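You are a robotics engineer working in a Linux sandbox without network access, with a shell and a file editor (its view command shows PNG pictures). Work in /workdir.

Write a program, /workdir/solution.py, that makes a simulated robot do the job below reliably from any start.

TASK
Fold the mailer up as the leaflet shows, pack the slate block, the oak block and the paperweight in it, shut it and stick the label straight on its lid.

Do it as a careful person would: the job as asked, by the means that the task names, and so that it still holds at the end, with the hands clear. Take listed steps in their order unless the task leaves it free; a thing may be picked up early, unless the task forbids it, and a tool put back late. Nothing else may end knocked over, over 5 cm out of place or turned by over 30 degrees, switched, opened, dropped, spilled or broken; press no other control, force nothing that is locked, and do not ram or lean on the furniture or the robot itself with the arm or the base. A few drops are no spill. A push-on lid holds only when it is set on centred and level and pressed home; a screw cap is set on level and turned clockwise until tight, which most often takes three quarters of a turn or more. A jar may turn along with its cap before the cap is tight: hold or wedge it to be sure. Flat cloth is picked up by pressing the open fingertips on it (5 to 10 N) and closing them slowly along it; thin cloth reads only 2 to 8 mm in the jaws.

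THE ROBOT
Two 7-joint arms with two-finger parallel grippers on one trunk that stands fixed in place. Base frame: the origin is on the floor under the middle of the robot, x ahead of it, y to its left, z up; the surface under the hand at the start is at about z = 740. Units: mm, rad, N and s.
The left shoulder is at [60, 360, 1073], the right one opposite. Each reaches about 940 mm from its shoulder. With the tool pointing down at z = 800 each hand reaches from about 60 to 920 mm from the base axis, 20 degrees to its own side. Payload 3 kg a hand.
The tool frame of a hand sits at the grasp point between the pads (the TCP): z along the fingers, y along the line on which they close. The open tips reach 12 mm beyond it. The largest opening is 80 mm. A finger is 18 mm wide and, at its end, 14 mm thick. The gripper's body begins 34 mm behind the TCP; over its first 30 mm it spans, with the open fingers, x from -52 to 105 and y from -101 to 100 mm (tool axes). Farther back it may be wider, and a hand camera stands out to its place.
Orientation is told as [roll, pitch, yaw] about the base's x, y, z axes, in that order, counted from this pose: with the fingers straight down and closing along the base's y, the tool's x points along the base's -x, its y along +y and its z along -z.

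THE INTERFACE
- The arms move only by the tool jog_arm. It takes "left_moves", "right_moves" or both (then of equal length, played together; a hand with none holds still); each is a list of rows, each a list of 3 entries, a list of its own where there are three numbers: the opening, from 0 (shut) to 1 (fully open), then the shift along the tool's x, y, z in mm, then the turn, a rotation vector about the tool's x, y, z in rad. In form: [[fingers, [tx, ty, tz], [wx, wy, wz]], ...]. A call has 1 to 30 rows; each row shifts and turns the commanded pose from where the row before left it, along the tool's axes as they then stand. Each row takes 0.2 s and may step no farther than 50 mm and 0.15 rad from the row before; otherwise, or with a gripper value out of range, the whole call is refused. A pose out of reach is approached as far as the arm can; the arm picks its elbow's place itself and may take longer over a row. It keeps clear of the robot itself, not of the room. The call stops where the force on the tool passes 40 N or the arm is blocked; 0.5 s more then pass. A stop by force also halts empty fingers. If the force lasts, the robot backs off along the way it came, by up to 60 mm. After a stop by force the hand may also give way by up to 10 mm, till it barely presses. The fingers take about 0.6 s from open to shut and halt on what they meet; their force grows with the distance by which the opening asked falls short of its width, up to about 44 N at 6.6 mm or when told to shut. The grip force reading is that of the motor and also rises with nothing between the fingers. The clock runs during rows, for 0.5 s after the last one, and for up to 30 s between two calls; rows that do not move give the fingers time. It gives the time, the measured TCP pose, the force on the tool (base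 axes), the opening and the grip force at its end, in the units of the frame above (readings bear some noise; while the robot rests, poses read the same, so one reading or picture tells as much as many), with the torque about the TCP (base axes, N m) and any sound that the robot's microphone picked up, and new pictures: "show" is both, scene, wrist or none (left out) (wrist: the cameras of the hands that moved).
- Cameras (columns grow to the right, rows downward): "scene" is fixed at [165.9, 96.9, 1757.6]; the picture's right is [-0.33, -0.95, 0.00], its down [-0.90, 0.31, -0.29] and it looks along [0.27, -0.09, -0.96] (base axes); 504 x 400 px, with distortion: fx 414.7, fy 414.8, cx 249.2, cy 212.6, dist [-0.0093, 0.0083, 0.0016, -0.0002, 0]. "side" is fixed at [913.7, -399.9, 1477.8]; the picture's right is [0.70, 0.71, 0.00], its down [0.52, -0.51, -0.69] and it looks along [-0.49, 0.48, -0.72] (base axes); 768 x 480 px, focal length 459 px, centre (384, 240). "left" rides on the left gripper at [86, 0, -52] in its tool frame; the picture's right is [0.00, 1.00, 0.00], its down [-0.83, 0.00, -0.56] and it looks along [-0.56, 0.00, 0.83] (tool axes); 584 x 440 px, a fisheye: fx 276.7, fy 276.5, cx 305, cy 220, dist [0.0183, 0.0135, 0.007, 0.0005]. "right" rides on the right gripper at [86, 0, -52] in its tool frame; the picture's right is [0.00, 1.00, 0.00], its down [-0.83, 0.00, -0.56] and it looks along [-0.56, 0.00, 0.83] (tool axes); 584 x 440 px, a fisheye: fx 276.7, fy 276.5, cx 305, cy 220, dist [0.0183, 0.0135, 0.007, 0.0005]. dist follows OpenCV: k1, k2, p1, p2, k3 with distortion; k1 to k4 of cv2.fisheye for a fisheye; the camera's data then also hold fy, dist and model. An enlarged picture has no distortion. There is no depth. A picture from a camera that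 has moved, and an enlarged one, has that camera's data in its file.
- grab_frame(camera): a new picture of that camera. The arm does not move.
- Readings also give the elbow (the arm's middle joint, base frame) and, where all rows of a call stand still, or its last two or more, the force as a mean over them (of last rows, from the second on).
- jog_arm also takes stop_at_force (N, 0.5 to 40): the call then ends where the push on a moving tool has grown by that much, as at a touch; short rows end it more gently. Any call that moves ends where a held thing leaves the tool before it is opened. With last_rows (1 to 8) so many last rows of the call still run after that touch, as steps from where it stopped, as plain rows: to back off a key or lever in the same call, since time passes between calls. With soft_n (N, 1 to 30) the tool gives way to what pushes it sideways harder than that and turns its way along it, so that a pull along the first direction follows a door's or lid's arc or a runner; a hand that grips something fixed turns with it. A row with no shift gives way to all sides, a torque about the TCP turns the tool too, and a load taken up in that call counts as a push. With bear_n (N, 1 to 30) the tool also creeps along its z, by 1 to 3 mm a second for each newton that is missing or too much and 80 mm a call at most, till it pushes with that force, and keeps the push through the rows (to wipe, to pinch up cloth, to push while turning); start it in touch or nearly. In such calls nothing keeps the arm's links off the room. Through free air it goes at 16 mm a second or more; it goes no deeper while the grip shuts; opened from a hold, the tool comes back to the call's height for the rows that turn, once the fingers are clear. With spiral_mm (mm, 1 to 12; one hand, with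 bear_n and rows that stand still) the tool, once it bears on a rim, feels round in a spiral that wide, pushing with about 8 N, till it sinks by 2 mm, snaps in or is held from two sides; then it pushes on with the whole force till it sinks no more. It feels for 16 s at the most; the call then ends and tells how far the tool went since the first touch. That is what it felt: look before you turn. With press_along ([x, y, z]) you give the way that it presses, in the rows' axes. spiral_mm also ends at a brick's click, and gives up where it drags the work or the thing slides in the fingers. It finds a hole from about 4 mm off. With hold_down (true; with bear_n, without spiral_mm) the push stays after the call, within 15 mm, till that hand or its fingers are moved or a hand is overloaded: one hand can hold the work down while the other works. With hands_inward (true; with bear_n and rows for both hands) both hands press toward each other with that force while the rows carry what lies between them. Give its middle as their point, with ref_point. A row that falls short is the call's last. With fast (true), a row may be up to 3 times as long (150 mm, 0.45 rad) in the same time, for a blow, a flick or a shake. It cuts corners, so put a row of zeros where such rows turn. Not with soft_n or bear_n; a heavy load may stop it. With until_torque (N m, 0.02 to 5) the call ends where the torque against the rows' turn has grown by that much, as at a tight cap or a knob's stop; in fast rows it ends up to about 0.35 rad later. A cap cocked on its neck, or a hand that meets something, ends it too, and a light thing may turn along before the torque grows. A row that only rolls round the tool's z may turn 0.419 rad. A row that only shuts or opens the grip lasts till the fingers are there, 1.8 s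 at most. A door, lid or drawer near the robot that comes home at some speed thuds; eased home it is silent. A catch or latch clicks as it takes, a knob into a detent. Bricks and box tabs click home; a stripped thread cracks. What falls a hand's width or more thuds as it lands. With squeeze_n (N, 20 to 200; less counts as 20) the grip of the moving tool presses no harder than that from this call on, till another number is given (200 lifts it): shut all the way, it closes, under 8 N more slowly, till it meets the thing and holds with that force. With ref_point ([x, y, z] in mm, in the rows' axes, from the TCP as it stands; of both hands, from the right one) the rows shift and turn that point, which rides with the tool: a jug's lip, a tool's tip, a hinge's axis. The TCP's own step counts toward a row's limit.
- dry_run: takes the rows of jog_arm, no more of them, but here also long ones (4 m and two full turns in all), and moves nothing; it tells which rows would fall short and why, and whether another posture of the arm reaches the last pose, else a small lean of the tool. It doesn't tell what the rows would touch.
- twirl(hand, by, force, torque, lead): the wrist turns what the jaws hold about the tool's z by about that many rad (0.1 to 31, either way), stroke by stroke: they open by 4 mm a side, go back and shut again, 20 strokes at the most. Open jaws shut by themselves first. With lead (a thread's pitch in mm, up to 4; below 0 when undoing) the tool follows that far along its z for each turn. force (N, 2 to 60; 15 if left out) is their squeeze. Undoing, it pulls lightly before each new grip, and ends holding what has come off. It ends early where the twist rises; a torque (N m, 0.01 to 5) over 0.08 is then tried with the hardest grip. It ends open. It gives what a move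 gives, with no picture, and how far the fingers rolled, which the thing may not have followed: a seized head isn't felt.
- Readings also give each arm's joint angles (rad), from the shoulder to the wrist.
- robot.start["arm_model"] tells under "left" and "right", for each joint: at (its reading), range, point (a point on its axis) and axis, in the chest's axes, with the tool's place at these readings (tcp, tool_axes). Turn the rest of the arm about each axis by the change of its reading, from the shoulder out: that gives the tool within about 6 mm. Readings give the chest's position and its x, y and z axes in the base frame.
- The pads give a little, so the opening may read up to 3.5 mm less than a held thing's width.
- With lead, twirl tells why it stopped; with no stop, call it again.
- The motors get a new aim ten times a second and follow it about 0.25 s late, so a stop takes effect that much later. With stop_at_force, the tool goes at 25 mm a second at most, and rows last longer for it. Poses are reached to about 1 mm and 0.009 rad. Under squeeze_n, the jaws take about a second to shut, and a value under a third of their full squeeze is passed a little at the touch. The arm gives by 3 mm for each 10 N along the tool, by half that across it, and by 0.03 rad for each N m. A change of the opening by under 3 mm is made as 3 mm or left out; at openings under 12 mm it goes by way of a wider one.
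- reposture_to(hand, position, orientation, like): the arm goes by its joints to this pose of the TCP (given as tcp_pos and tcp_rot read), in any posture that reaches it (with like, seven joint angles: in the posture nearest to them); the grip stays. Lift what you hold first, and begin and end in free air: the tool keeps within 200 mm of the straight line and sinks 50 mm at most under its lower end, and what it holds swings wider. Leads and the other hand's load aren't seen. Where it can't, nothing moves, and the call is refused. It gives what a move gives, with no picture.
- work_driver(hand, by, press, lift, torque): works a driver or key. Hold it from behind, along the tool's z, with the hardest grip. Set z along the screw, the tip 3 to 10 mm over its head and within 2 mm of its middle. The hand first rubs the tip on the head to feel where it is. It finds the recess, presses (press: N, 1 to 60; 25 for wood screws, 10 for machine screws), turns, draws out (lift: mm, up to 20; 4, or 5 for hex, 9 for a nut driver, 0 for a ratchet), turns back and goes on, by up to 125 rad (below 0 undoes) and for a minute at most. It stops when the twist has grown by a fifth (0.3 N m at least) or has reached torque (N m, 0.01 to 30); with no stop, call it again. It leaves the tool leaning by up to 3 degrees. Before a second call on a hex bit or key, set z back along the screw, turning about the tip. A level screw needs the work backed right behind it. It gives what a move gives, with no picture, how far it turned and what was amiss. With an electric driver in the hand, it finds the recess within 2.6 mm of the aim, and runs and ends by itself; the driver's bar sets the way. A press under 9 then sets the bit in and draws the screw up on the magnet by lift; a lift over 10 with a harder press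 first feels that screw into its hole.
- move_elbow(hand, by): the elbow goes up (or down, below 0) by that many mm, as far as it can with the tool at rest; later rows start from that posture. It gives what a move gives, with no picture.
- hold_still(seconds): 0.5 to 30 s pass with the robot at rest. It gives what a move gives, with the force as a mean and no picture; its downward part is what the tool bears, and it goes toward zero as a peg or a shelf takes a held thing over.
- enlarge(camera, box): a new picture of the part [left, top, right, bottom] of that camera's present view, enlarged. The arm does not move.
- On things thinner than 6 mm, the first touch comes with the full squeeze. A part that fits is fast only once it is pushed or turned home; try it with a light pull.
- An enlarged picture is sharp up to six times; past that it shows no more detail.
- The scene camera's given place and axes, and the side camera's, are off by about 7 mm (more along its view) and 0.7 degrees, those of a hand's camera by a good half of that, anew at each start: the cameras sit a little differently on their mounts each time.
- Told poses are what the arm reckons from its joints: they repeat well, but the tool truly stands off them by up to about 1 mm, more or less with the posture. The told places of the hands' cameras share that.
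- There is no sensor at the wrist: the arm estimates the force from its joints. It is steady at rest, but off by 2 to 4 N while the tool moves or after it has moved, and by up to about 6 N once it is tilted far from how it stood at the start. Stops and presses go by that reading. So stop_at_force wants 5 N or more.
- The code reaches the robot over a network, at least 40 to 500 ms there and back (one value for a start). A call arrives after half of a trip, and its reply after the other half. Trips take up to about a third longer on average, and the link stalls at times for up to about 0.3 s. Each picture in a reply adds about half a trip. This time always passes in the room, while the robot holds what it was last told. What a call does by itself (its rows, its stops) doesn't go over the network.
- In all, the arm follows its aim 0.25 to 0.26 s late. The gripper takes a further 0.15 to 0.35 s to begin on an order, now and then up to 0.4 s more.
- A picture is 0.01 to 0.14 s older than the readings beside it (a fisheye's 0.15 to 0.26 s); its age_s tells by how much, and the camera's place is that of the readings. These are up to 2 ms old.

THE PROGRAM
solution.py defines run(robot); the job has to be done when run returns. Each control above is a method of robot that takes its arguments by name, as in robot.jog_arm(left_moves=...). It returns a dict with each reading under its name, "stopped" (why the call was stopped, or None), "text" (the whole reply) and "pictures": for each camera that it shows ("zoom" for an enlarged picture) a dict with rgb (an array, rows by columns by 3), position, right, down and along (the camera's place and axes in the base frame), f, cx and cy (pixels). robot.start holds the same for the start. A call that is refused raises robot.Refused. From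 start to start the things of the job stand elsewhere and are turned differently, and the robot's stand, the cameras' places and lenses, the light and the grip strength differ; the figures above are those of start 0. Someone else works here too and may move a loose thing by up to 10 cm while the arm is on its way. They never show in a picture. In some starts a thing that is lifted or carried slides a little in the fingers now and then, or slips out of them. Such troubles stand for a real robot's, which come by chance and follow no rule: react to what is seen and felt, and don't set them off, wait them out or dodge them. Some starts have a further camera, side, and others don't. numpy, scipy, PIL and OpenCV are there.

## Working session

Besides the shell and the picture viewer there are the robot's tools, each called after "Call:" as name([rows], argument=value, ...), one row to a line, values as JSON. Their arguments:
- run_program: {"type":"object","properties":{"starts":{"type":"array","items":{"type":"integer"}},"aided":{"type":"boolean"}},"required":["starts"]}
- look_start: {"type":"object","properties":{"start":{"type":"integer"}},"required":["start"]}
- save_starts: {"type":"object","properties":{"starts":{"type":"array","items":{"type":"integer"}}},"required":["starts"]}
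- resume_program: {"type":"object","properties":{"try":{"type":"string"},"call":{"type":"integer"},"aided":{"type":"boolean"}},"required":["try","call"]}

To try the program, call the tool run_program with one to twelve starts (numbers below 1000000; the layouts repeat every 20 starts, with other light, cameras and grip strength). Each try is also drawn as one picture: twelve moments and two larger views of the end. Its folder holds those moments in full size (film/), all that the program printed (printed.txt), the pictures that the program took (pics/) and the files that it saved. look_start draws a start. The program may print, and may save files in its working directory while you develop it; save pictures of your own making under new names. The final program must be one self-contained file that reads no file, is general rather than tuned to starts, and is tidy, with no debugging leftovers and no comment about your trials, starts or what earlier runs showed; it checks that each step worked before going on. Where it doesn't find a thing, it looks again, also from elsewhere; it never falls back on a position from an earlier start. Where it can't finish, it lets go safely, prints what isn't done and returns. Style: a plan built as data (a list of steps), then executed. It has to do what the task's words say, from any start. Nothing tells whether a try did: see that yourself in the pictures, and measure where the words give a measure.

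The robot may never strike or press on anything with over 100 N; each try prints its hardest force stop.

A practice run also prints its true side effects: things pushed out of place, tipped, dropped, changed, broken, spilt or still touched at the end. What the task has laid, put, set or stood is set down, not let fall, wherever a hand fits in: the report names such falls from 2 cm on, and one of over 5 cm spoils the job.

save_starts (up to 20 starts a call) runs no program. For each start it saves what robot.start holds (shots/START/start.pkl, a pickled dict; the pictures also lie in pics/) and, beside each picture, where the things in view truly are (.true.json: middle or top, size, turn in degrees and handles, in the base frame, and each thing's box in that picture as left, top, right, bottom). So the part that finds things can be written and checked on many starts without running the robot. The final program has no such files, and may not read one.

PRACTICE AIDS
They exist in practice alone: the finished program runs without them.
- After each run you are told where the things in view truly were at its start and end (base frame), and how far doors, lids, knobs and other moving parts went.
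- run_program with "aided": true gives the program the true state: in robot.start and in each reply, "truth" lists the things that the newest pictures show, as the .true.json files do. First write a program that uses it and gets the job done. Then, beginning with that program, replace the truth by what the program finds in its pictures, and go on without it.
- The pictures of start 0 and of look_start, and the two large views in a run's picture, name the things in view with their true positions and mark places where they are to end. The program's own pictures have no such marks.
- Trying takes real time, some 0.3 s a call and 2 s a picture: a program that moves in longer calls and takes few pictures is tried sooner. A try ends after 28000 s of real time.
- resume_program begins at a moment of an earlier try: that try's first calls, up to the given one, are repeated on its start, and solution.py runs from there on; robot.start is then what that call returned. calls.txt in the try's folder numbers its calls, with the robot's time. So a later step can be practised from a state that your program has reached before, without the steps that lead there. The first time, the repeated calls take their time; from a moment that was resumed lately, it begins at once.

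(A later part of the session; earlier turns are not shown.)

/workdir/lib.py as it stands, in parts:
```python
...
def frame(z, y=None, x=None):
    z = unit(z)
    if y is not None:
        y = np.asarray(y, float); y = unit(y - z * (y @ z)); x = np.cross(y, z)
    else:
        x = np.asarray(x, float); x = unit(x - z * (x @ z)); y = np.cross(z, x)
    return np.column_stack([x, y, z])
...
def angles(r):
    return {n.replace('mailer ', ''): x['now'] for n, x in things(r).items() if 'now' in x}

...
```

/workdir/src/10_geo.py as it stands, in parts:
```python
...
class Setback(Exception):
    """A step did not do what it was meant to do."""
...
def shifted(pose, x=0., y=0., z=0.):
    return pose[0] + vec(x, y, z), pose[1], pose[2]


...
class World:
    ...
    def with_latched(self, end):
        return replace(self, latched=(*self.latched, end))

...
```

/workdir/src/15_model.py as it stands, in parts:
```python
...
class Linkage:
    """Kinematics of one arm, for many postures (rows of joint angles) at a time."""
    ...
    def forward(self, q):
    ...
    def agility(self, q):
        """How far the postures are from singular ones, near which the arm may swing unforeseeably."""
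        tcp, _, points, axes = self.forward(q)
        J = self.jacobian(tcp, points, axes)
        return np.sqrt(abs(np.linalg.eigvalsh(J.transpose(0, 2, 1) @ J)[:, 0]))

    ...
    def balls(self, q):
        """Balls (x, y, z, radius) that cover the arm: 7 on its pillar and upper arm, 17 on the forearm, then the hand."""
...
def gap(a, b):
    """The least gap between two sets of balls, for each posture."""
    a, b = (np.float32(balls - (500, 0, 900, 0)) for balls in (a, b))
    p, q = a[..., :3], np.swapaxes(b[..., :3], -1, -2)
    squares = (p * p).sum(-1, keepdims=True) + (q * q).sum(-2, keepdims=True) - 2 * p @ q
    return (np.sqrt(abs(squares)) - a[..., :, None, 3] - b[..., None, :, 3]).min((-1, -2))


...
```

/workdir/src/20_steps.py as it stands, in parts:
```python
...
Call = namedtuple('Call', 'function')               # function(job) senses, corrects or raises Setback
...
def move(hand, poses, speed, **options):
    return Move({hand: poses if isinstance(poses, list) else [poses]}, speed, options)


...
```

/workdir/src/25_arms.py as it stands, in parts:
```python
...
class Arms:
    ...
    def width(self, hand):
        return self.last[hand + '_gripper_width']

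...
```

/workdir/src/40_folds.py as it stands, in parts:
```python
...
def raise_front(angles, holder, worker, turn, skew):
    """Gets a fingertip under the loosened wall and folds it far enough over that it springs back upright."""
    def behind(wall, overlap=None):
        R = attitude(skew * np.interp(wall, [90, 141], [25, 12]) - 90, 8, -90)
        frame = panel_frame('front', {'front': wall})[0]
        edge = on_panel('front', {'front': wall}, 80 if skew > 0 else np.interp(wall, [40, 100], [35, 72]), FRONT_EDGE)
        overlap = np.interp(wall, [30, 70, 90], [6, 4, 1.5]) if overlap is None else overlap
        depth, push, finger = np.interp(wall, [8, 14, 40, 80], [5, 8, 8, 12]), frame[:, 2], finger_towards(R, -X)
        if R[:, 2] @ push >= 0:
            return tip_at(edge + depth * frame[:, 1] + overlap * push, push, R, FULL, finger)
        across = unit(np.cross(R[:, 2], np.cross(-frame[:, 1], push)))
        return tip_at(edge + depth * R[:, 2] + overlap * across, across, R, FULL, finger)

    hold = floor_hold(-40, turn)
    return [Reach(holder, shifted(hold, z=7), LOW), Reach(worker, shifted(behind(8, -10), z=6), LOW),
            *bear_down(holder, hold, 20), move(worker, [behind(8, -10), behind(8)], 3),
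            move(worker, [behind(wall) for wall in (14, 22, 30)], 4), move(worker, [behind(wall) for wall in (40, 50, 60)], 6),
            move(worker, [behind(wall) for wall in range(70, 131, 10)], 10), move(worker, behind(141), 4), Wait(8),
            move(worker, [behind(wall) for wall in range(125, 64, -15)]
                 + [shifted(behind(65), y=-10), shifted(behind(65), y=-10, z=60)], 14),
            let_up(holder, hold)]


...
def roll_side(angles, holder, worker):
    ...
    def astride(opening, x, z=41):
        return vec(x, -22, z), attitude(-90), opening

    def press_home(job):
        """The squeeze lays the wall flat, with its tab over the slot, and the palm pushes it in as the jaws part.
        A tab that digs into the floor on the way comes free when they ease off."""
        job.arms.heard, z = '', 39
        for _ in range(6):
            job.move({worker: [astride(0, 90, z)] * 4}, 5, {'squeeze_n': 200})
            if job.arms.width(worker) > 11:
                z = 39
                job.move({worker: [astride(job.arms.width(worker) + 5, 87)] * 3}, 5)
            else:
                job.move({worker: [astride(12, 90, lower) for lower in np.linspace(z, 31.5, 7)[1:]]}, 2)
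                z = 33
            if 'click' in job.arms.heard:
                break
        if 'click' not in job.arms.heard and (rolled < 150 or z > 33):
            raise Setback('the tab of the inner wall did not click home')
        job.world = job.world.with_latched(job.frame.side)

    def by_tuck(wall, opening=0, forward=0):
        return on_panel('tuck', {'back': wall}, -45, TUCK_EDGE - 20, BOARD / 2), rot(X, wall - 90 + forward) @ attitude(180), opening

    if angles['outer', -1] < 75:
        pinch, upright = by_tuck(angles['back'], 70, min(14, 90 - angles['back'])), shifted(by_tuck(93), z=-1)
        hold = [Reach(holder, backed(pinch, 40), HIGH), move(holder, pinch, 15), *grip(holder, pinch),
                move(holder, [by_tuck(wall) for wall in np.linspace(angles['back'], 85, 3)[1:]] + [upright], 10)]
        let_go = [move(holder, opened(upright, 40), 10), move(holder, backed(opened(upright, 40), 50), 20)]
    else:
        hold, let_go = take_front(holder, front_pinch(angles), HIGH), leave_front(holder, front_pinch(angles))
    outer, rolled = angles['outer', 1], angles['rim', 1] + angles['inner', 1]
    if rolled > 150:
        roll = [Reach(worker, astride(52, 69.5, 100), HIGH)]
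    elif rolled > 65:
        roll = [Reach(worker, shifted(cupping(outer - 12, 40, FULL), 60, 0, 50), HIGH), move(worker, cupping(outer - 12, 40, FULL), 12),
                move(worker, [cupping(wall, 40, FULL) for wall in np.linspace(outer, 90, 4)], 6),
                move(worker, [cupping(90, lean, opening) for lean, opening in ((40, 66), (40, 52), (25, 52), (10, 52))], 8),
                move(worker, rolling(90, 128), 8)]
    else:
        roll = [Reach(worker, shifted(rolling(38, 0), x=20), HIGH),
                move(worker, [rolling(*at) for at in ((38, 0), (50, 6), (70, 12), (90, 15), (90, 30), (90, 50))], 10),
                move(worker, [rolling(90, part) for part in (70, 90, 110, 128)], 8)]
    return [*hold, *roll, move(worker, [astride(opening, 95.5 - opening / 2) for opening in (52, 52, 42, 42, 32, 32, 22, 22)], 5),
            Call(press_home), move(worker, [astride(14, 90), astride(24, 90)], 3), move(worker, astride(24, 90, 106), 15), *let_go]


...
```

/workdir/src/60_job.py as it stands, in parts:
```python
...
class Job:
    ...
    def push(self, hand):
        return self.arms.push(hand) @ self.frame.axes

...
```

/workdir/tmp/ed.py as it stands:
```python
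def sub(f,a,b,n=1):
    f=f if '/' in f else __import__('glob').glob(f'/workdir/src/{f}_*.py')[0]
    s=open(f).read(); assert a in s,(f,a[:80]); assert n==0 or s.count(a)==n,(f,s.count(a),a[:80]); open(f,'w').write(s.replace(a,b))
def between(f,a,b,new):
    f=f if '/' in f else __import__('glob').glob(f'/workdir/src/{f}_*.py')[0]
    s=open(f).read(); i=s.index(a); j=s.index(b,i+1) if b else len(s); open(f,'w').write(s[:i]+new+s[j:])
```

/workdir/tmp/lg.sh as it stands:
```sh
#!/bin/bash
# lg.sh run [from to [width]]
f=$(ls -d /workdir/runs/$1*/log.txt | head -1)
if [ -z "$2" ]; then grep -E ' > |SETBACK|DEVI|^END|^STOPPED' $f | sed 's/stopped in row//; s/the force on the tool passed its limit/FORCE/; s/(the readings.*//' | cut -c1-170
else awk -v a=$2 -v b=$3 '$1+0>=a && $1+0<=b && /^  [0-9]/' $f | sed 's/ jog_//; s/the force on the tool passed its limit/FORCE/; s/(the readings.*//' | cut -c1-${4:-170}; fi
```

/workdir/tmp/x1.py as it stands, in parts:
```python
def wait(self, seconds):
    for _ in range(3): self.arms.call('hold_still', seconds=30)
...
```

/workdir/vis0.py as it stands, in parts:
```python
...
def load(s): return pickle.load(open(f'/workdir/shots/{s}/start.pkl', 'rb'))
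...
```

```bash
cd /workdir && tmp/lg.sh 083 12 26 150
```

```text
  12 6M t=100 [F=31] m[645, 216, 741],-35.0,0 l[0,-1,-18]w80 r[0,6,1]w79@[78.5,-139.1,32.5]
  13 7M t=102 [F=55] m[648, 218, 742],-32.0,1 l[-2,0,-17]w80 r[4,1,2]w80@[79.9,-123.4,54.3]
  14 8M t=106 [F=124] m[649, 218, 741],-32.0,0 l[-2,0,-16]w80 r[2,2,-1]w80@[111.9,-48.3,57.1]
  15 9M t=107 [F=136] m[649, 218, 741],-32.0,0 l[-2,0,-16]w80 r[4,4,-2]w80@[113.5,-36.6,50.5]
  16 10W hold t=138 [rFe=-3 F=136 lFe=-3] m[649, 218, 741],-32.0,0 l[-2,0,-17]w80 r[2,2,-2]w80
  17 10W hold t=168 [rFe=-3 F=136 lFe=-3] m[649, 218, 741],-32.0,0 l[-1,0,-17]w80 r[2,2,-2]w80
  18 10W hold t=199 [rFe=-3 F=136 lFe=-3] m[649, 218, 741],-32.0,0 l[-1,0,-17]w80 r[2,3,-2]w80
  19 11M t=203 [F=81] m[649, 218, 741],-32.0,0 l[-1,-1,-17]w80 r[0,0,1]w80@[83.0,-128.4,118.9]
  20 12M t=205 [F=81] m[647, 218, 742],-32.0,0 l[1,1,1]w80@[-40.3,32.2,32.9] r[0,0,1]w80
  21 14R t=207 [F=81] m[647, 218, 742],-32.0,0 l[2,1,-1]w80@[-40.8,32.5,300.1] r[-1,0,-1]w80
  22 14R repo t=210 [F=81] m[647, 218, 742],-32.0,0 l[0,1,0]w80 r[0,0,0]w80
  23 15R t=212 [F=81] m[647, 218, 742],-32.0,0 l[0,1,0]w80 r[0,0,0]w80@[84.7,-126.9,299.3]
  24 15R repo t=215 [F=81] m[647, 218, 742],-32.0,0 l[0,1,1]w80 r[0,-1,1]w80
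  25 15R grab t=215 [F=81] m[647, 218, 742],-32.0,0 l[0,1,1]w80 r[0,-1,1]w80 NOTE taken
  26 15R grab t=215 [] m[647, 218, 742],-32.0,0 l[0,1,1]w80 r[0,-1,1]w80 NOTE taken
```

```bash
cd /workdir && python3 - <<'EOF'
exec(open('tmp/ed.py').read())
between('40', "    def press_home(job):", "    def by_tuck(", '''    def press_home(job):
        """The squeeze lays the wall flat, with its tab over the slot, and the palm pushes it in as the jaws part.
        A tab that digs into the floor on the way comes free when they ease off."""
        def squeeze(z):
            job.move({worker: [astride(0, 90, z)] * 4}, 5, {'squeeze_n': 200})
            return job.arms.width(worker) < 11

        def part(z, lower):
            job.move({worker: [astride(12, 90, between) for between in np.linspace(z, lower, 7)[1:]]}, 2)

        def bear(opening, z, force):
            while z > 18 and (tare - job.push(worker))[2] < (12 if 'click' in job.arms.heard else force):
                z -= 1.5
                job.move({worker: [astride(opening, 90, z)]}, 1, {'squeeze_n': 20})
            return z

        job.arms.heard, tare, pressed = '', job.push(worker), 0
        for _ in range(6):
            if squeeze(39):
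                part(39, 33)
                if 'click' not in job.arms.heard and squeeze(33):
                    z, pressed = bear(0, 33, 25), pressed + 1
                    part(z, z - .6)
                    bear(12, z - .6, 28)
                    job.wait(4)
                job.move({worker: [astride(12, 90)]}, 3)
            if 'click' in job.arms.heard or pressed > 1 and rolled > 150:
                job.world = job.world.with_latched(job.frame.side)
                return
            job.move({worker: [astride(job.arms.width(worker) + 5, 88)] * 3}, 5)
        raise Setback('the tab of the inner wall did not click home')

''')
sub('40', "Call(press_home), move(worker, [astride(14, 90), astride(24, 90)], 3), move(worker, astride(24, 90, 106), 15), *let_go]", "Call(press_home), move(worker, [astride(24, 90)] * 2, 3), move(worker, astride(24, 90, 106), 15), *let_go]")
sub('40', "shifted(by_tuck(93), z=-1)", "shifted(by_tuck(88.5), z=-1)")
sub('40', "np.linspace(angles['back'], 85, 3)[1:]]", "np.linspace(angles['back'], 82, 3)[1:]]")
sub('40', "move(worker, behind(141), 4)", "move(worker, behind(143), 4)")
EOF
tmp/lg.sh 080_start21 590 600 260; grep -A12 "stick the label" runs/080_start21/log.txt | head -8 | cut -c1-200; cat tmp/model.py | cut -c1-200 | head -40
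```

```text
  590 27R grab t=1182 [lLw=88 lI=87 L=92 F=89 rLw=88 rI=87 B=91] m[0],None,None l[-1,0,1]w80 r[0,-1,0]w80 NOTE taken
  591 1R repo t=1188 [lI=87 lLw=88 rLw=88 L=92 rI=87 B=91 F=89] m[0],None,None l[-2,2,2]w80 r[1,0,-2]w80
  592 1R t=1191 [lI=87 lLw=88 B=91 L=92 F=89 rLw=88 rI=87] m[0],None,None l[0,2,-1]w30@[-370.1,84.6,113.6] r[2,-2,-3]w80
  593 2M t=1193 [lI=87 lLw=88 B=91 L=92 rLw=88 F=89 rI=87] m[0],None,None l[0,3,1]w30@[-368.5,107.8,78.8] r[2,0,-3]w80
  594 3M t=1196 [lI=87 lLw=88 B=91 L=92 rLw=88 rI=87 F=89] m[0],None,None l[1,2,1]w30@[-367.2,114.4,101.9] r[1,0,-2]w80
  595 4M t=1198 [lI=87 lLw=88 B=91 L=92 rLw=88 rI=87 F=89] m[0],None,None l[-1,2,2]w0@[-367.2,114.5,101.7] r[2,0,-2]w80
  596 6M t=1202 [lI=87 lLw=88 B=91 L=92 rLw=88 rI=87 F=89] m[0],None,None l[-1,2,2]w0@[-365.3,137.3,158.9] r[2,-1,-2]w80
  597 7M t=1204 [lLw=88 lI=87 rLw=88 rI=87 L=92 B=91 F=89] m[0],None,None l[-1,2,3]w0@[-368.7,96.2,223.1] r[2,-1,-1]w80
  598 9R repo t=1207 [lLw=88 lI=87 L=92 B=91 F=89 rLw=88 rI=87] m[0],None,None l[1,2,1]w0 r[2,0,-1]w80 NOTE the left forearm leant on something, up to 38 N / stopped (left hand): the arm was blocked (forearm on something outside); the commanded pose is now the
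  599 9R t=1208 [lLw=88 lI=87 L=92 B=91 F=89 rLw=88 rI=87] m[0],None,None l[1,2,1]w9@[-255.2,100.8,274.0] r[3,0,-1]w80
  600 9R t=1210 [lLw=88 lI=87 L=92 B=91 rLw=88 rI=87 F=89] m[0],None,None l[1,2,2]w9@[-275.5,93.1,297.9] r[2,0,-2]w80 NOTE the left wrist leant on something, up to 16 N
590 t=1182 (536,59,-85) [F=89 rI=87 B=91 K=88 L=92 rLw=88 lI=87 lLw=88] > stick the label on  1,r,l,0,45 m=14 (1r 1s)
       hands vs boxes [51, 189, 224, 184, 6]
  591 1R repo t=1188 [lI=87 lLw=88 rLw=88 L=92 rI=87 B=91 F=89] m[0],None,None l[-2,2,2]w80 r[1,0,-2]w80
  592 1R jog_ t=1191 [lI=87 lLw=88 B=91 L=92 F=89 rLw=88 rI=87] m[0],None,None l[0,2,-1]w30@[-370.1,84.6,113.6] r[2,-2,-3]w80
  593 2M jog_ t=1193 [lI=87 lLw=88 B=91 L=92 rLw=88 F=89 rI=87] m[0],None,None l[0,3,1]w30@[-368.5,107.8,78.8] r[2,0,-3]w80
  594 3M jog_ t=1196 [lI=87 lLw=88 B=91 L=92 rLw=88 rI=87 F=89] m[0],None,None l[1,2,1]w30@[-367.2,114.4,101.9] r[1,0,-2]w80
  595 4M jog_ t=1198 [lI=87 lLw=88 B=91 L=92 rLw=88 rI=87 F=89] m[0],None,None l[-1,2,2]w0@[-367.2,114.5,101.7] r[2,0,-2]w80
  596 6M jog_ t=1202 [lI=87 lLw=88 B=91 L=92 rLw=88 rI=87 F=89] m[0],None,None l[-1,2,2]w0@[-365.3,137.3,158.9] r[2,-1,-2]w80
MODEL = b'\x80\x04\x95\xad\x06\x00\x00\x00\x00\x00\x00}\x94(\x8c\x04left\x94}\x94(\x8c\x02at\x94]\x94(G?\xd0\x12\xd7s\x18\xfcPG\xbf\xc8\xd2\n\xfa/\x05\xa7G?\xb9\xb11e\xd3\x99pG@\x03\xf98\x9bR\x00~G?\x
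def explain(job, steps, postures, boxes, cloud):
    """which margin is the least on each leg"""
    r = Rehearsal(steps, job.arms.aim); out = []; now = job.arms.joints(); tracks = {h: [None] * len(r.frames) for h in HANDS}; legs = []
    for hand, index, first in r.legs:
        L = job.linkages[hand]; q = (now[hand] if index is None else postures[index])[None]; q0 = q[0]; qs = []; worst = 0
        for i, pose in enumerate(r.poses_of(hand, first)):
            a, miss = L.follow(q, *pose[:2]); worst = max(worst, abs(a - q).max() / .7, miss[0] / 25); q = a; qs.append(q[0]); tracks[hand][first + i] = q[0]
        legs.append((hand, index, first, np.array(qs), worst, now[hand])); now[hand] = q[0]
    for hand, index, first, qs, worst, before in legs:
        L = job.linkages[hand]; o = HANDS[hand == 'left']; ob = job.linkages[o].balls(np.array(tracks[o][first:first + len(qs)]))
        def parts(qs, sl, ob):
            b = L.balls(qs); s = np.minimum(qs - L.range[:, 0], L.range[:, 1] - qs).min(0)
            d = {f'q{s.argmin() + 1}': 200 * s.min(), 'straight': 200 * (qs[:, 3].min() - .55), 'cloud': cloud_clearance(b[:, sl], cloud).min(), 'table': (b[:, sl, 2] - b[:, sl, 3]).min() - TABLE,
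                 'self': gap(b[:, UPPER_ARM], b[:, FOREARM.stop - 5:]).min() - 20, 'other': (gap_between_arms(b, ob) if sl == FOREARM else gap(b, ob)).min() - 15}
            d.update({f'box{i}': clearance(b[:, sl], [x]).min() for i, x in enumerate(boxes)}); return d
        d = parts(qs, FOREARM, ob); d['strain'] = 80 * (1 - worst); d['sv'] = 300 * (L.agility(qs).min() - .07); d['hands'] = gap(L.balls(qs)[:, 24:39], ob[:, 24:39]).min()
        if index is not None: d.update({'way ' + k: v for k, v in parts(np.linspace(before, qs[0], 7)[1:-1], slice(7, None), ob[:1]).items()})
        low = {k: round(v) for k, v in d.items() if v < 25}
        if low: out.append(f'{hand}{index} {low} q={qs[0].round(1).tolist()}')
    return out
```

```bash
cd /workdir && for n in 1 2 6 7 10 13 18; do echo "== $n"; grep -A4 -E "> (pack|move).* m=(-|[0-9] )" tmp/fake_$n.log | grep -v "^--" | grep -E "m=(-|[0-9] )|^       " | cut -c1-190 | head -9; done; tail -3 tmp/fake_13.log | cut -c1-200; cat fakeall.sh
```

```text
== 1
0 t=550 (520,60,-78) [F=89 B=89 rT=85 rI=95 lT=85 lI=95] > pack the slate block  r,0,140.0 m=-5 (17r 3s)
       leftNone {'other': 25} q=[-0.5, -0.7, 0.5, 2.7, 0.7, 1.1, -1.7]
       right1 {'cloud': 18, 'other': 25} q=[1.4, 1.0, -1.6, 1.9, 1.0, 1.4, 1.8]
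       hands vs boxes [339, -13, 24, 197, 218]
== 2
0 t=539 (490,0,-90) [F=89 B=89 rT=85 rI=95 lT=85 lI=95] > pack the oak block  r,180,140.0 m=-8 (9r 2s)
       right1 {'cloud': 16} q=[0.1, -0.0, 0.1, 2.2, 0.0, 1.0, 0.1]
       hands vs boxes [422, -16, 118, 304, 244]
       right1 {'cloud': 18} q=[0.3, 0.4, -0.1, 1.5, 0.1, 1.2, 0.2]
== 6
0 t=560 (550,30,-90) [F=89 B=89 rT=85 rI=95 lT=85 lI=95] > pack the oak block  r,180,140.0 m=-6 (9r 2s)
       right1 {'cloud': 16, 'box2': 11} q=[0.1, 0.6, -0.1, 1.3, 0.0, 1.3, 1.8]
       hands vs boxes [392, -14, 5, 97, 286]
       right1 {'cloud': 18} q=[0.1, 0.1, 0.1, 2.1, -0.0, 1.0, 0.1]
== 7
0 t=115 (611,207,-100) [F=80] > move the paperweight aside ['(855,-170,90)'] r,0,140.0 m=-30 (388r 24s)
       right1 {'q7': 12, 'straight': -19, 'strain': -31, 'sv': -20} q=[-0.0, 1.2, 1.4, 0.8, -1.2, 1.7, -0.2]
       hands vs boxes [508, 131, 151, 124, 299]
== 10
0 t=514 (520,60,-78) [F=89 B=89 rT=85 rI=95 lT=85 lI=95] > pack the oak block  r,0,140.0 m=-0 (9r 2s)
       right1 {'cloud': 16} q=[0.0, -0.1, 0.2, 2.3, 0.0, 1.0, 0.6]
       hands vs boxes [365, -8, 61, 253, 166]
       right1 {'cloud': 18} q=[0.3, -0.0, 0.0, 2.2, 0.0, 1.0, -0.8]
== 13
== 18
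0 t=526 (490,80,-90) [F=89 B=89 rT=85 rI=95 lT=85 lI=95] > pack the slate block  r,0,140.0 m=0 (314r 23s)
       right1 {'straight': 21, 'cloud': 18, 'strain': 15, 'sv': 0} q=[0.3, 1.0, -0.0, 0.7, 0.0, 1.5, -1.3]
       hands vs boxes [365, 42, 62, 16, 170]
       right1 {'cloud': 16} q=[0.4, 0.5, -0.1, 1.4, 0.0, 1.2, -2.8]
0 t=594 (490,80,-90) [F=89 B=89 rT=85 rI=95 lT=85 lI=95] > pack the paperweight  r,180,140.0 m=-43 (8r 2s)
       right1 {'cloud': 18} q=[0.3, 0.4, -0.2, 1.6, 0.1, 1.2, 0.1]
       hands vs boxes [440, -51, 18, 146, 224]
0 t=8 (459,174,150) [] > loosen the front wall  1,r,l,25 m=22 (12r 2s)
0 t=47 (459,174,150) [F=14] > raise the front wall  1,r,l,0,-1 m=25 (6r 1s)
#!/bin/bash
cd /workdir; export OMP_NUM_THREADS=1 OPENBLAS_NUM_THREADS=1
for n in ${@:-$(seq 0 19)}; do echo $n; done | xargs -P 2 -I{} sh -c 'python3 tmp/fake3.py {} > tmp/fake_{}.out 2>&1'
```

```bash
cd /workdir && cat > tmp/t1.py <<'EOF'
import sys; sys.argv=['x']; exec(open('/workdir/tmp/fake3.py').read().split("if __name__")[0])
L = Linkage(vis0.load(0), 'right')
for tag, q in [('dev', [-0.79,0.84,1.25,2.81,-1.58,0.79,0.33]), ('dev',[-1.08,1.29,1.31,2.83,-1.73,1.23,-2.97]), ('dev',[-1.36,1.3,1.29,2.78,-1.73,1.21,-3.3]), ('dev',[-1.06,0.63,1.15,2.77,-1.45,0.58,-0.14]), ('dev',[2.09,-0.61,-2.0,2.77,-1.43,0.55,-1.72]),
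   ('real',[0.32,0.18,0.35,2.91,-0.81,0.09,-0.09]), ('real',[-0.04,0.2,0.56,2.9,-0.95,0.13,-3.25]), ('real',[-1.44,0.37,1.63,2.88,-0.94,0.46,-3.63]), ('real',[-0.68,0.34,0.84,2.8,-1.17,0.27,-0.29]), ('real',[0.84,0.19,-0.24,2.89,0.57,0.09,-3.11]), ('real',[-0.24,0.12,0.82,2.95,-0.65,0.13,-3.49]), ('real', [1.56,-0.74,-1.37,2.86,-1.1,0.83,-1.95]), ('real',[-1.46,1.1,2.31,2.78,-0.74,1.36,-3.3])]:
    b = L.balls(np.array([q]))[0]
    print(tag, q, 'plate-upper', gap(b[14:19], b[3:6]).round(), 'hub', gap(b[19:22], b[:7]).round(), 'wrist+hand', gap(b[19:], b[:7]).round(), 'elbow', L.forward(np.array([q]))[2][0,3].round(), 'ag', L.agility(np.array([q])).round(2), 'tcp', L.forward(np.array([q]))[0].round())
EOF
python3 tmp/t1.py
```

```text
dev [-0.79, 0.84, 1.25, 2.81, -1.58, 0.79, 0.33] plate-upper 77.0 hub 73.0 wrist+hand 73.0 elbow [ 294. -484. 1265.] ag [0.3] tcp [[ 256. -119.  785.]]
dev [-1.08, 1.29, 1.31, 2.83, -1.73, 1.23, -2.97] plate-upper 72.0 hub 69.0 wrist+hand 69.0 elbow [ 276. -595. 1140.] ag [0.5] tcp [[ 281. -145.  790.]]
dev [-1.36, 1.3, 1.29, 2.78, -1.73, 1.21, -3.3] plate-upper 87.0 hub 84.0 wrist+hand 84.0 elbow [ 203. -647. 1136.] ag [0.5] tcp [[ 353. -220.  784.]]
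dev [-1.06, 0.63, 1.15, 2.77, -1.45, 0.58, -0.14] plate-upper 89.0 hub 87.0 wrist+hand 87.0 elbow [ 230. -509. 1309.] ag [0.3] tcp [[ 356. -221.  784.]]
dev [2.09, -0.61, -2.0, 2.77, -1.43, 0.55, -1.72] plate-upper 89.0 hub 87.0 wrist+hand 87.0 elbow [ 229. -504. 1312.] ag [0.3] tcp [[ 357. -220.  786.]]
real [0.32, 0.18, 0.35, 2.91, -0.81, 0.09, -0.09] plate-upper 76.0 hub 66.0 wrist+hand 66.0 elbow [ 177. -291. 1370.] ag [0.1] tcp [[ 256. -120.  786.]]
real [-0.04, 0.2, 0.56, 2.9, -0.95, 0.13, -3.25] plate-upper 70.0 hub 61.0 wrist+hand 61.0 elbow [ 193. -321. 1369.] ag [0.1] tcp [[ 279. -146.  787.]]
real [-1.44, 0.37, 1.63, 2.88, -0.94, 0.46, -3.63] plate-upper 76.0 hub 84.0 wrist+hand 84.0 elbow [ 156. -458. 1369.] ag [0.2] tcp [[ 357. -221.  841.]]
real [-0.68, 0.34, 0.84, 2.8, -1.17, 0.27, -0.29] plate-upper 88.0 hub 84.0 wrist+hand 84.0 elbow [ 221. -411. 1353.] ag [0.1] tcp [[ 357. -218.  785.]]
real [0.84, 0.19, -0.24, 2.89, 0.57, 0.09, -3.11] plate-upper 143.0 hub 120.0 wrist+hand 120.0 elbow [ 167. -270. 1368.] ag [0.1] tcp [[ 352. -220.  783.]]
real [-0.24, 0.12, 0.82, 2.95, -0.65, 0.13, -3.49] plate-upper 76.0 hub 72.0 wrist+hand 72.0 elbow [ 166. -324. 1380.] ag [0.1] tcp [[ 282. -144.  803.]]
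real [1.56, -0.74, -1.37, 2.86, -1.1, 0.83, -1.95] plate-upper 74.0 hub 82.0 wrist+hand 82.0 elbow [ 139. -562. 1318.] ag [0.3] tcp [[ 357. -221.  881.]]
real [-1.46, 1.1, 2.31, 2.78, -0.74, 1.36, -3.3] plate-upper 104.0 hub 127.0 wrist+hand 127.0 elbow [ 149. -608. 1266.] ag [0.5] tcp [[ 280. -147. 1037.]]
```

```bash
cd /workdir && tmp/lg.sh 080_start21 372 380 230 | sed 's/\[[^]]*=[^]]*\]//'; tmp/lg.sh 080_start21 388 396 230 | sed 's/\[[^]]*=[^]]*\]//'; python3 - <<'EOF'
import pickle
L=pickle.load(open('/workdir/runs/080_start21/looks.pkl','rb'))
for r in L:
    if r['tag']=='glance' or r['tag']=='survey': print(r['tag'], r.get('name'), {c:p['call'] for c,p in r['pics'].items()}, {k:(v['centre'],v['yaw']) for k,v in r['things'].items() if k==r.get('name')})
EOF
ls runs/080_start21/pics | head -30
```

```text
  372 1R repo t=763  m[550, 59, 741],-90.0,0 l[-1,2,1]w80 r[2,1,-3]w80
  373 1R t=766  m[550, 59, 741],-90.0,0 l[-1,2,1]w80 r[1,0,-2]w58@[346.9,84.0,139.4]
  374 2C grab t=766  m[550, 59, 741],-90.0,0 l[-1,2,1]w80 r[1,0,-2]w58 NOTE taken
  375 3M t=768  m[550, 59, 741],-90.0,0 l[0,1,2]w80 r[1,0,-3]w58@[347.2,83.8,45.0]
  376 4M t=769  m[550, 59, 741],-90.0,0 l[0,2,2]w80 r[2,1,-1]w58@[347.1,83.4,19.5]
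  377 5M t=771  m[550, 59, 741],-90.0,0 l[0,2,2]w80 r[2,1,-1]w34@[347.0,83.4,19.8]
  378 8M t=772  m[550, 59, 741],-90.0,0 l[0,2,2]w80 r[1,-1,-2]w0@[346.7,83.5,91.9]
  379 8M t=774  m[550, 59, 741],-90.0,0 l[0,2,2]w80 r[1,0,-3]w8@[346.6,83.5,91.8]
  380 8M t=776  m[550, 59, 741],-90.0,0 l[-1,2,2]w80 r[1,2,-1]w8@[346.2,83.6,151.6]
  388 1R repo t=792  m[550, 59, 741],-90.0,0 l[0,1,2]w80 r[2,0,-3]w80
  389 1R t=794  m[550, 59, 741],-90.0,0 l[-1,2,1]w80 r[0,0,-4]w58@[345.5,85.0,139.3]
  390 2C grab t=794  m[550, 59, 741],-90.0,0 l[-1,2,1]w80 r[0,0,-4]w58 NOTE taken
  391 3M t=796  m[550, 59, 741],-90.0,0 l[-1,2,2]w80 r[1,0,-3]w58@[345.3,85.0,44.9]
  392 4M t=798  m[550, 59, 741],-90.0,0 l[-1,2,2]w80 r[2,0,-3]w58@[345.9,84.7,20.4]
  393 5M t=800  m[550, 59, 741],-90.0,0 l[-1,2,2]w80 r[1,0,-3]w34@[345.9,84.6,20.1]
  394 8M t=802  m[550, 59, 741],-90.0,0 l[-2,2,1]w80 r[2,-1,1]w34@[346.0,84.7,140.1]
  395 10M t=807  m[550, 59, 741],-90.0,0 l[0,1,2]w80 r[2,0,-1]w34@[-38.9,-60.6,139.9]
  396 12M t=809  m[550, 59, 743],-90.0,2 l[0,1,2]w80 r[1,0,-1]w34@[-39.7,-6.1,105.1]
survey None {'scene': 16, 'right': 17, 'left': 18, 'side': 19} {}
glance oak block {'right': 72} {'oak block': ([725.0, -261.0, 748.0], -24.0)}
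glance paperweight {'right': 91} {'paperweight': ([569.0, -191.0, 749.0], 28.0)}
glance slate block {'right': 374} {'slate block': ([634.0, -288.0, 748.0], 50.0)}
glance slate block {'right': 390} {'slate block': ([635.0, -287.0, 748.0], 44.0)}
glance oak block {'right': 411} {'oak block': ([805.0, -221.0, 748.0], 0.0)}
glance paperweight {'right': 432} {'paperweight': ([580.0, -220.0, 749.0], 0.0)}
000_left.json
000_left.png
000_right.json
000_right.png
000_scene.json
000_scene.png
000_side.json
000_side.png
001_scene.json
001_scene.png
002_right.json
002_right.png
003_left.json
003_left.png
004_side.json
004_side.png
009_left.json
009_left.png
010_right.json
010_right.png
014_left.json
014_left.png
015_right.json
015_right.png
020_scene.json
020_scene.png
021_right.json
021_right.png
022_left.json
022_left.png
```

```bash
cd /workdir; wc -l src/*; cat aid.sh; ls tmp runs | head -150
```

```text
grab_frame replies have no readings. Each run reply costs ~2.5k tokens a start: keep prints out (log.txt in the run folder; grep '>' for the tasks).
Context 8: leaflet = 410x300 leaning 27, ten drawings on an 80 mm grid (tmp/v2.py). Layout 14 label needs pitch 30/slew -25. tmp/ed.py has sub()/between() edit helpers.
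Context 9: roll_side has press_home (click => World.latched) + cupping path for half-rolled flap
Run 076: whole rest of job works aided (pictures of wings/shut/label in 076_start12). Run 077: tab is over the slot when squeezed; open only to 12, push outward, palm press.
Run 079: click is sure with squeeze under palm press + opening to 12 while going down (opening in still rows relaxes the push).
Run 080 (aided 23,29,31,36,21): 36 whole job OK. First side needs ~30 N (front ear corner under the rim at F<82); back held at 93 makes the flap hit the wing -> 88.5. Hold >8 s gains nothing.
  253 src/10_geo.py
  121 src/15_model.py
  145 src/20_steps.py
   71 src/25_arms.py
   72 src/30_vision.py
  359 src/40_folds.py
  108 src/45_pack.py
  231 src/50_plan.py
  139 src/60_job.py
 1499 total
#!/bin/bash
cd /workdir; cat $(ls src/[1-6]*.py | grep -v vision) tmp/dev3.py tmp/model.py tmp/aided.py "$@" > solution.py
runs:
002_start6
003_start18
004_start8
005_start8
006_start8
007_start16
008_start16
009_start16
010_start16
011_start16
012_start16
013_start16
014_start16
015_start16
016_start16
017_start16
018_start16
019_start16
020_start16
021_start8
022_start9
023_start8
024_start8
025_start8
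026_start8
027_start13
027_start15
027_start7
028_start3
029_start8
030_start8
031_start8
032_start8
033_start8
034_start8
035_start8
036_start8
037_start8
038_start8
039_start8
040_start8
041_start8
042_start8
043_start8
044_start8
045_start8
046_start8
047_start8
048_start8
049_start8
050_start8
051_start8
052_start8
053_start8
054_start8
055_start8
056_start8
057_start8
058_start8
059_start8
060_start8
061_start8
062_start8
063_start8
064_start8
065_start8
066_start8
067_start8
068_start8
069_start8
070_start12
070_start17
070_start4
070_start8
071_start12
071_start8
072_start0
072_start12
072_start13
072_start8
073_start8
074_start12
075_start12
076_start12
077_start12
078_start12
079_start12
080_start21
080_start23
080_start29
080_start31
080_start36
081_start23
082_start23
083_start23

tmp:
a.png
aided.py
b.png
base.py
d1.py
d10.py
d11.py
d12.py
d13.py
d14.py
d2.py
d3.py
d4.py
d5.py
d6.py
d7.py
d8.py
d9.py
dev.py
dev2.py
dev3.py
e1.py
e10.py
e11.py
e12.py
e13.py
e14.py
e15.py
e16.py
e17.py
e18.py
e19.py
e2.py
e20.py
e21.py
e22.py
e23.py
e24.py
e25.py
e26.py
e27.py
e28.py
e29.py
e3.py
e30.py
e31.py
e32.py
e33.py
e34.py
e35.py
e36.py
e37.py
```

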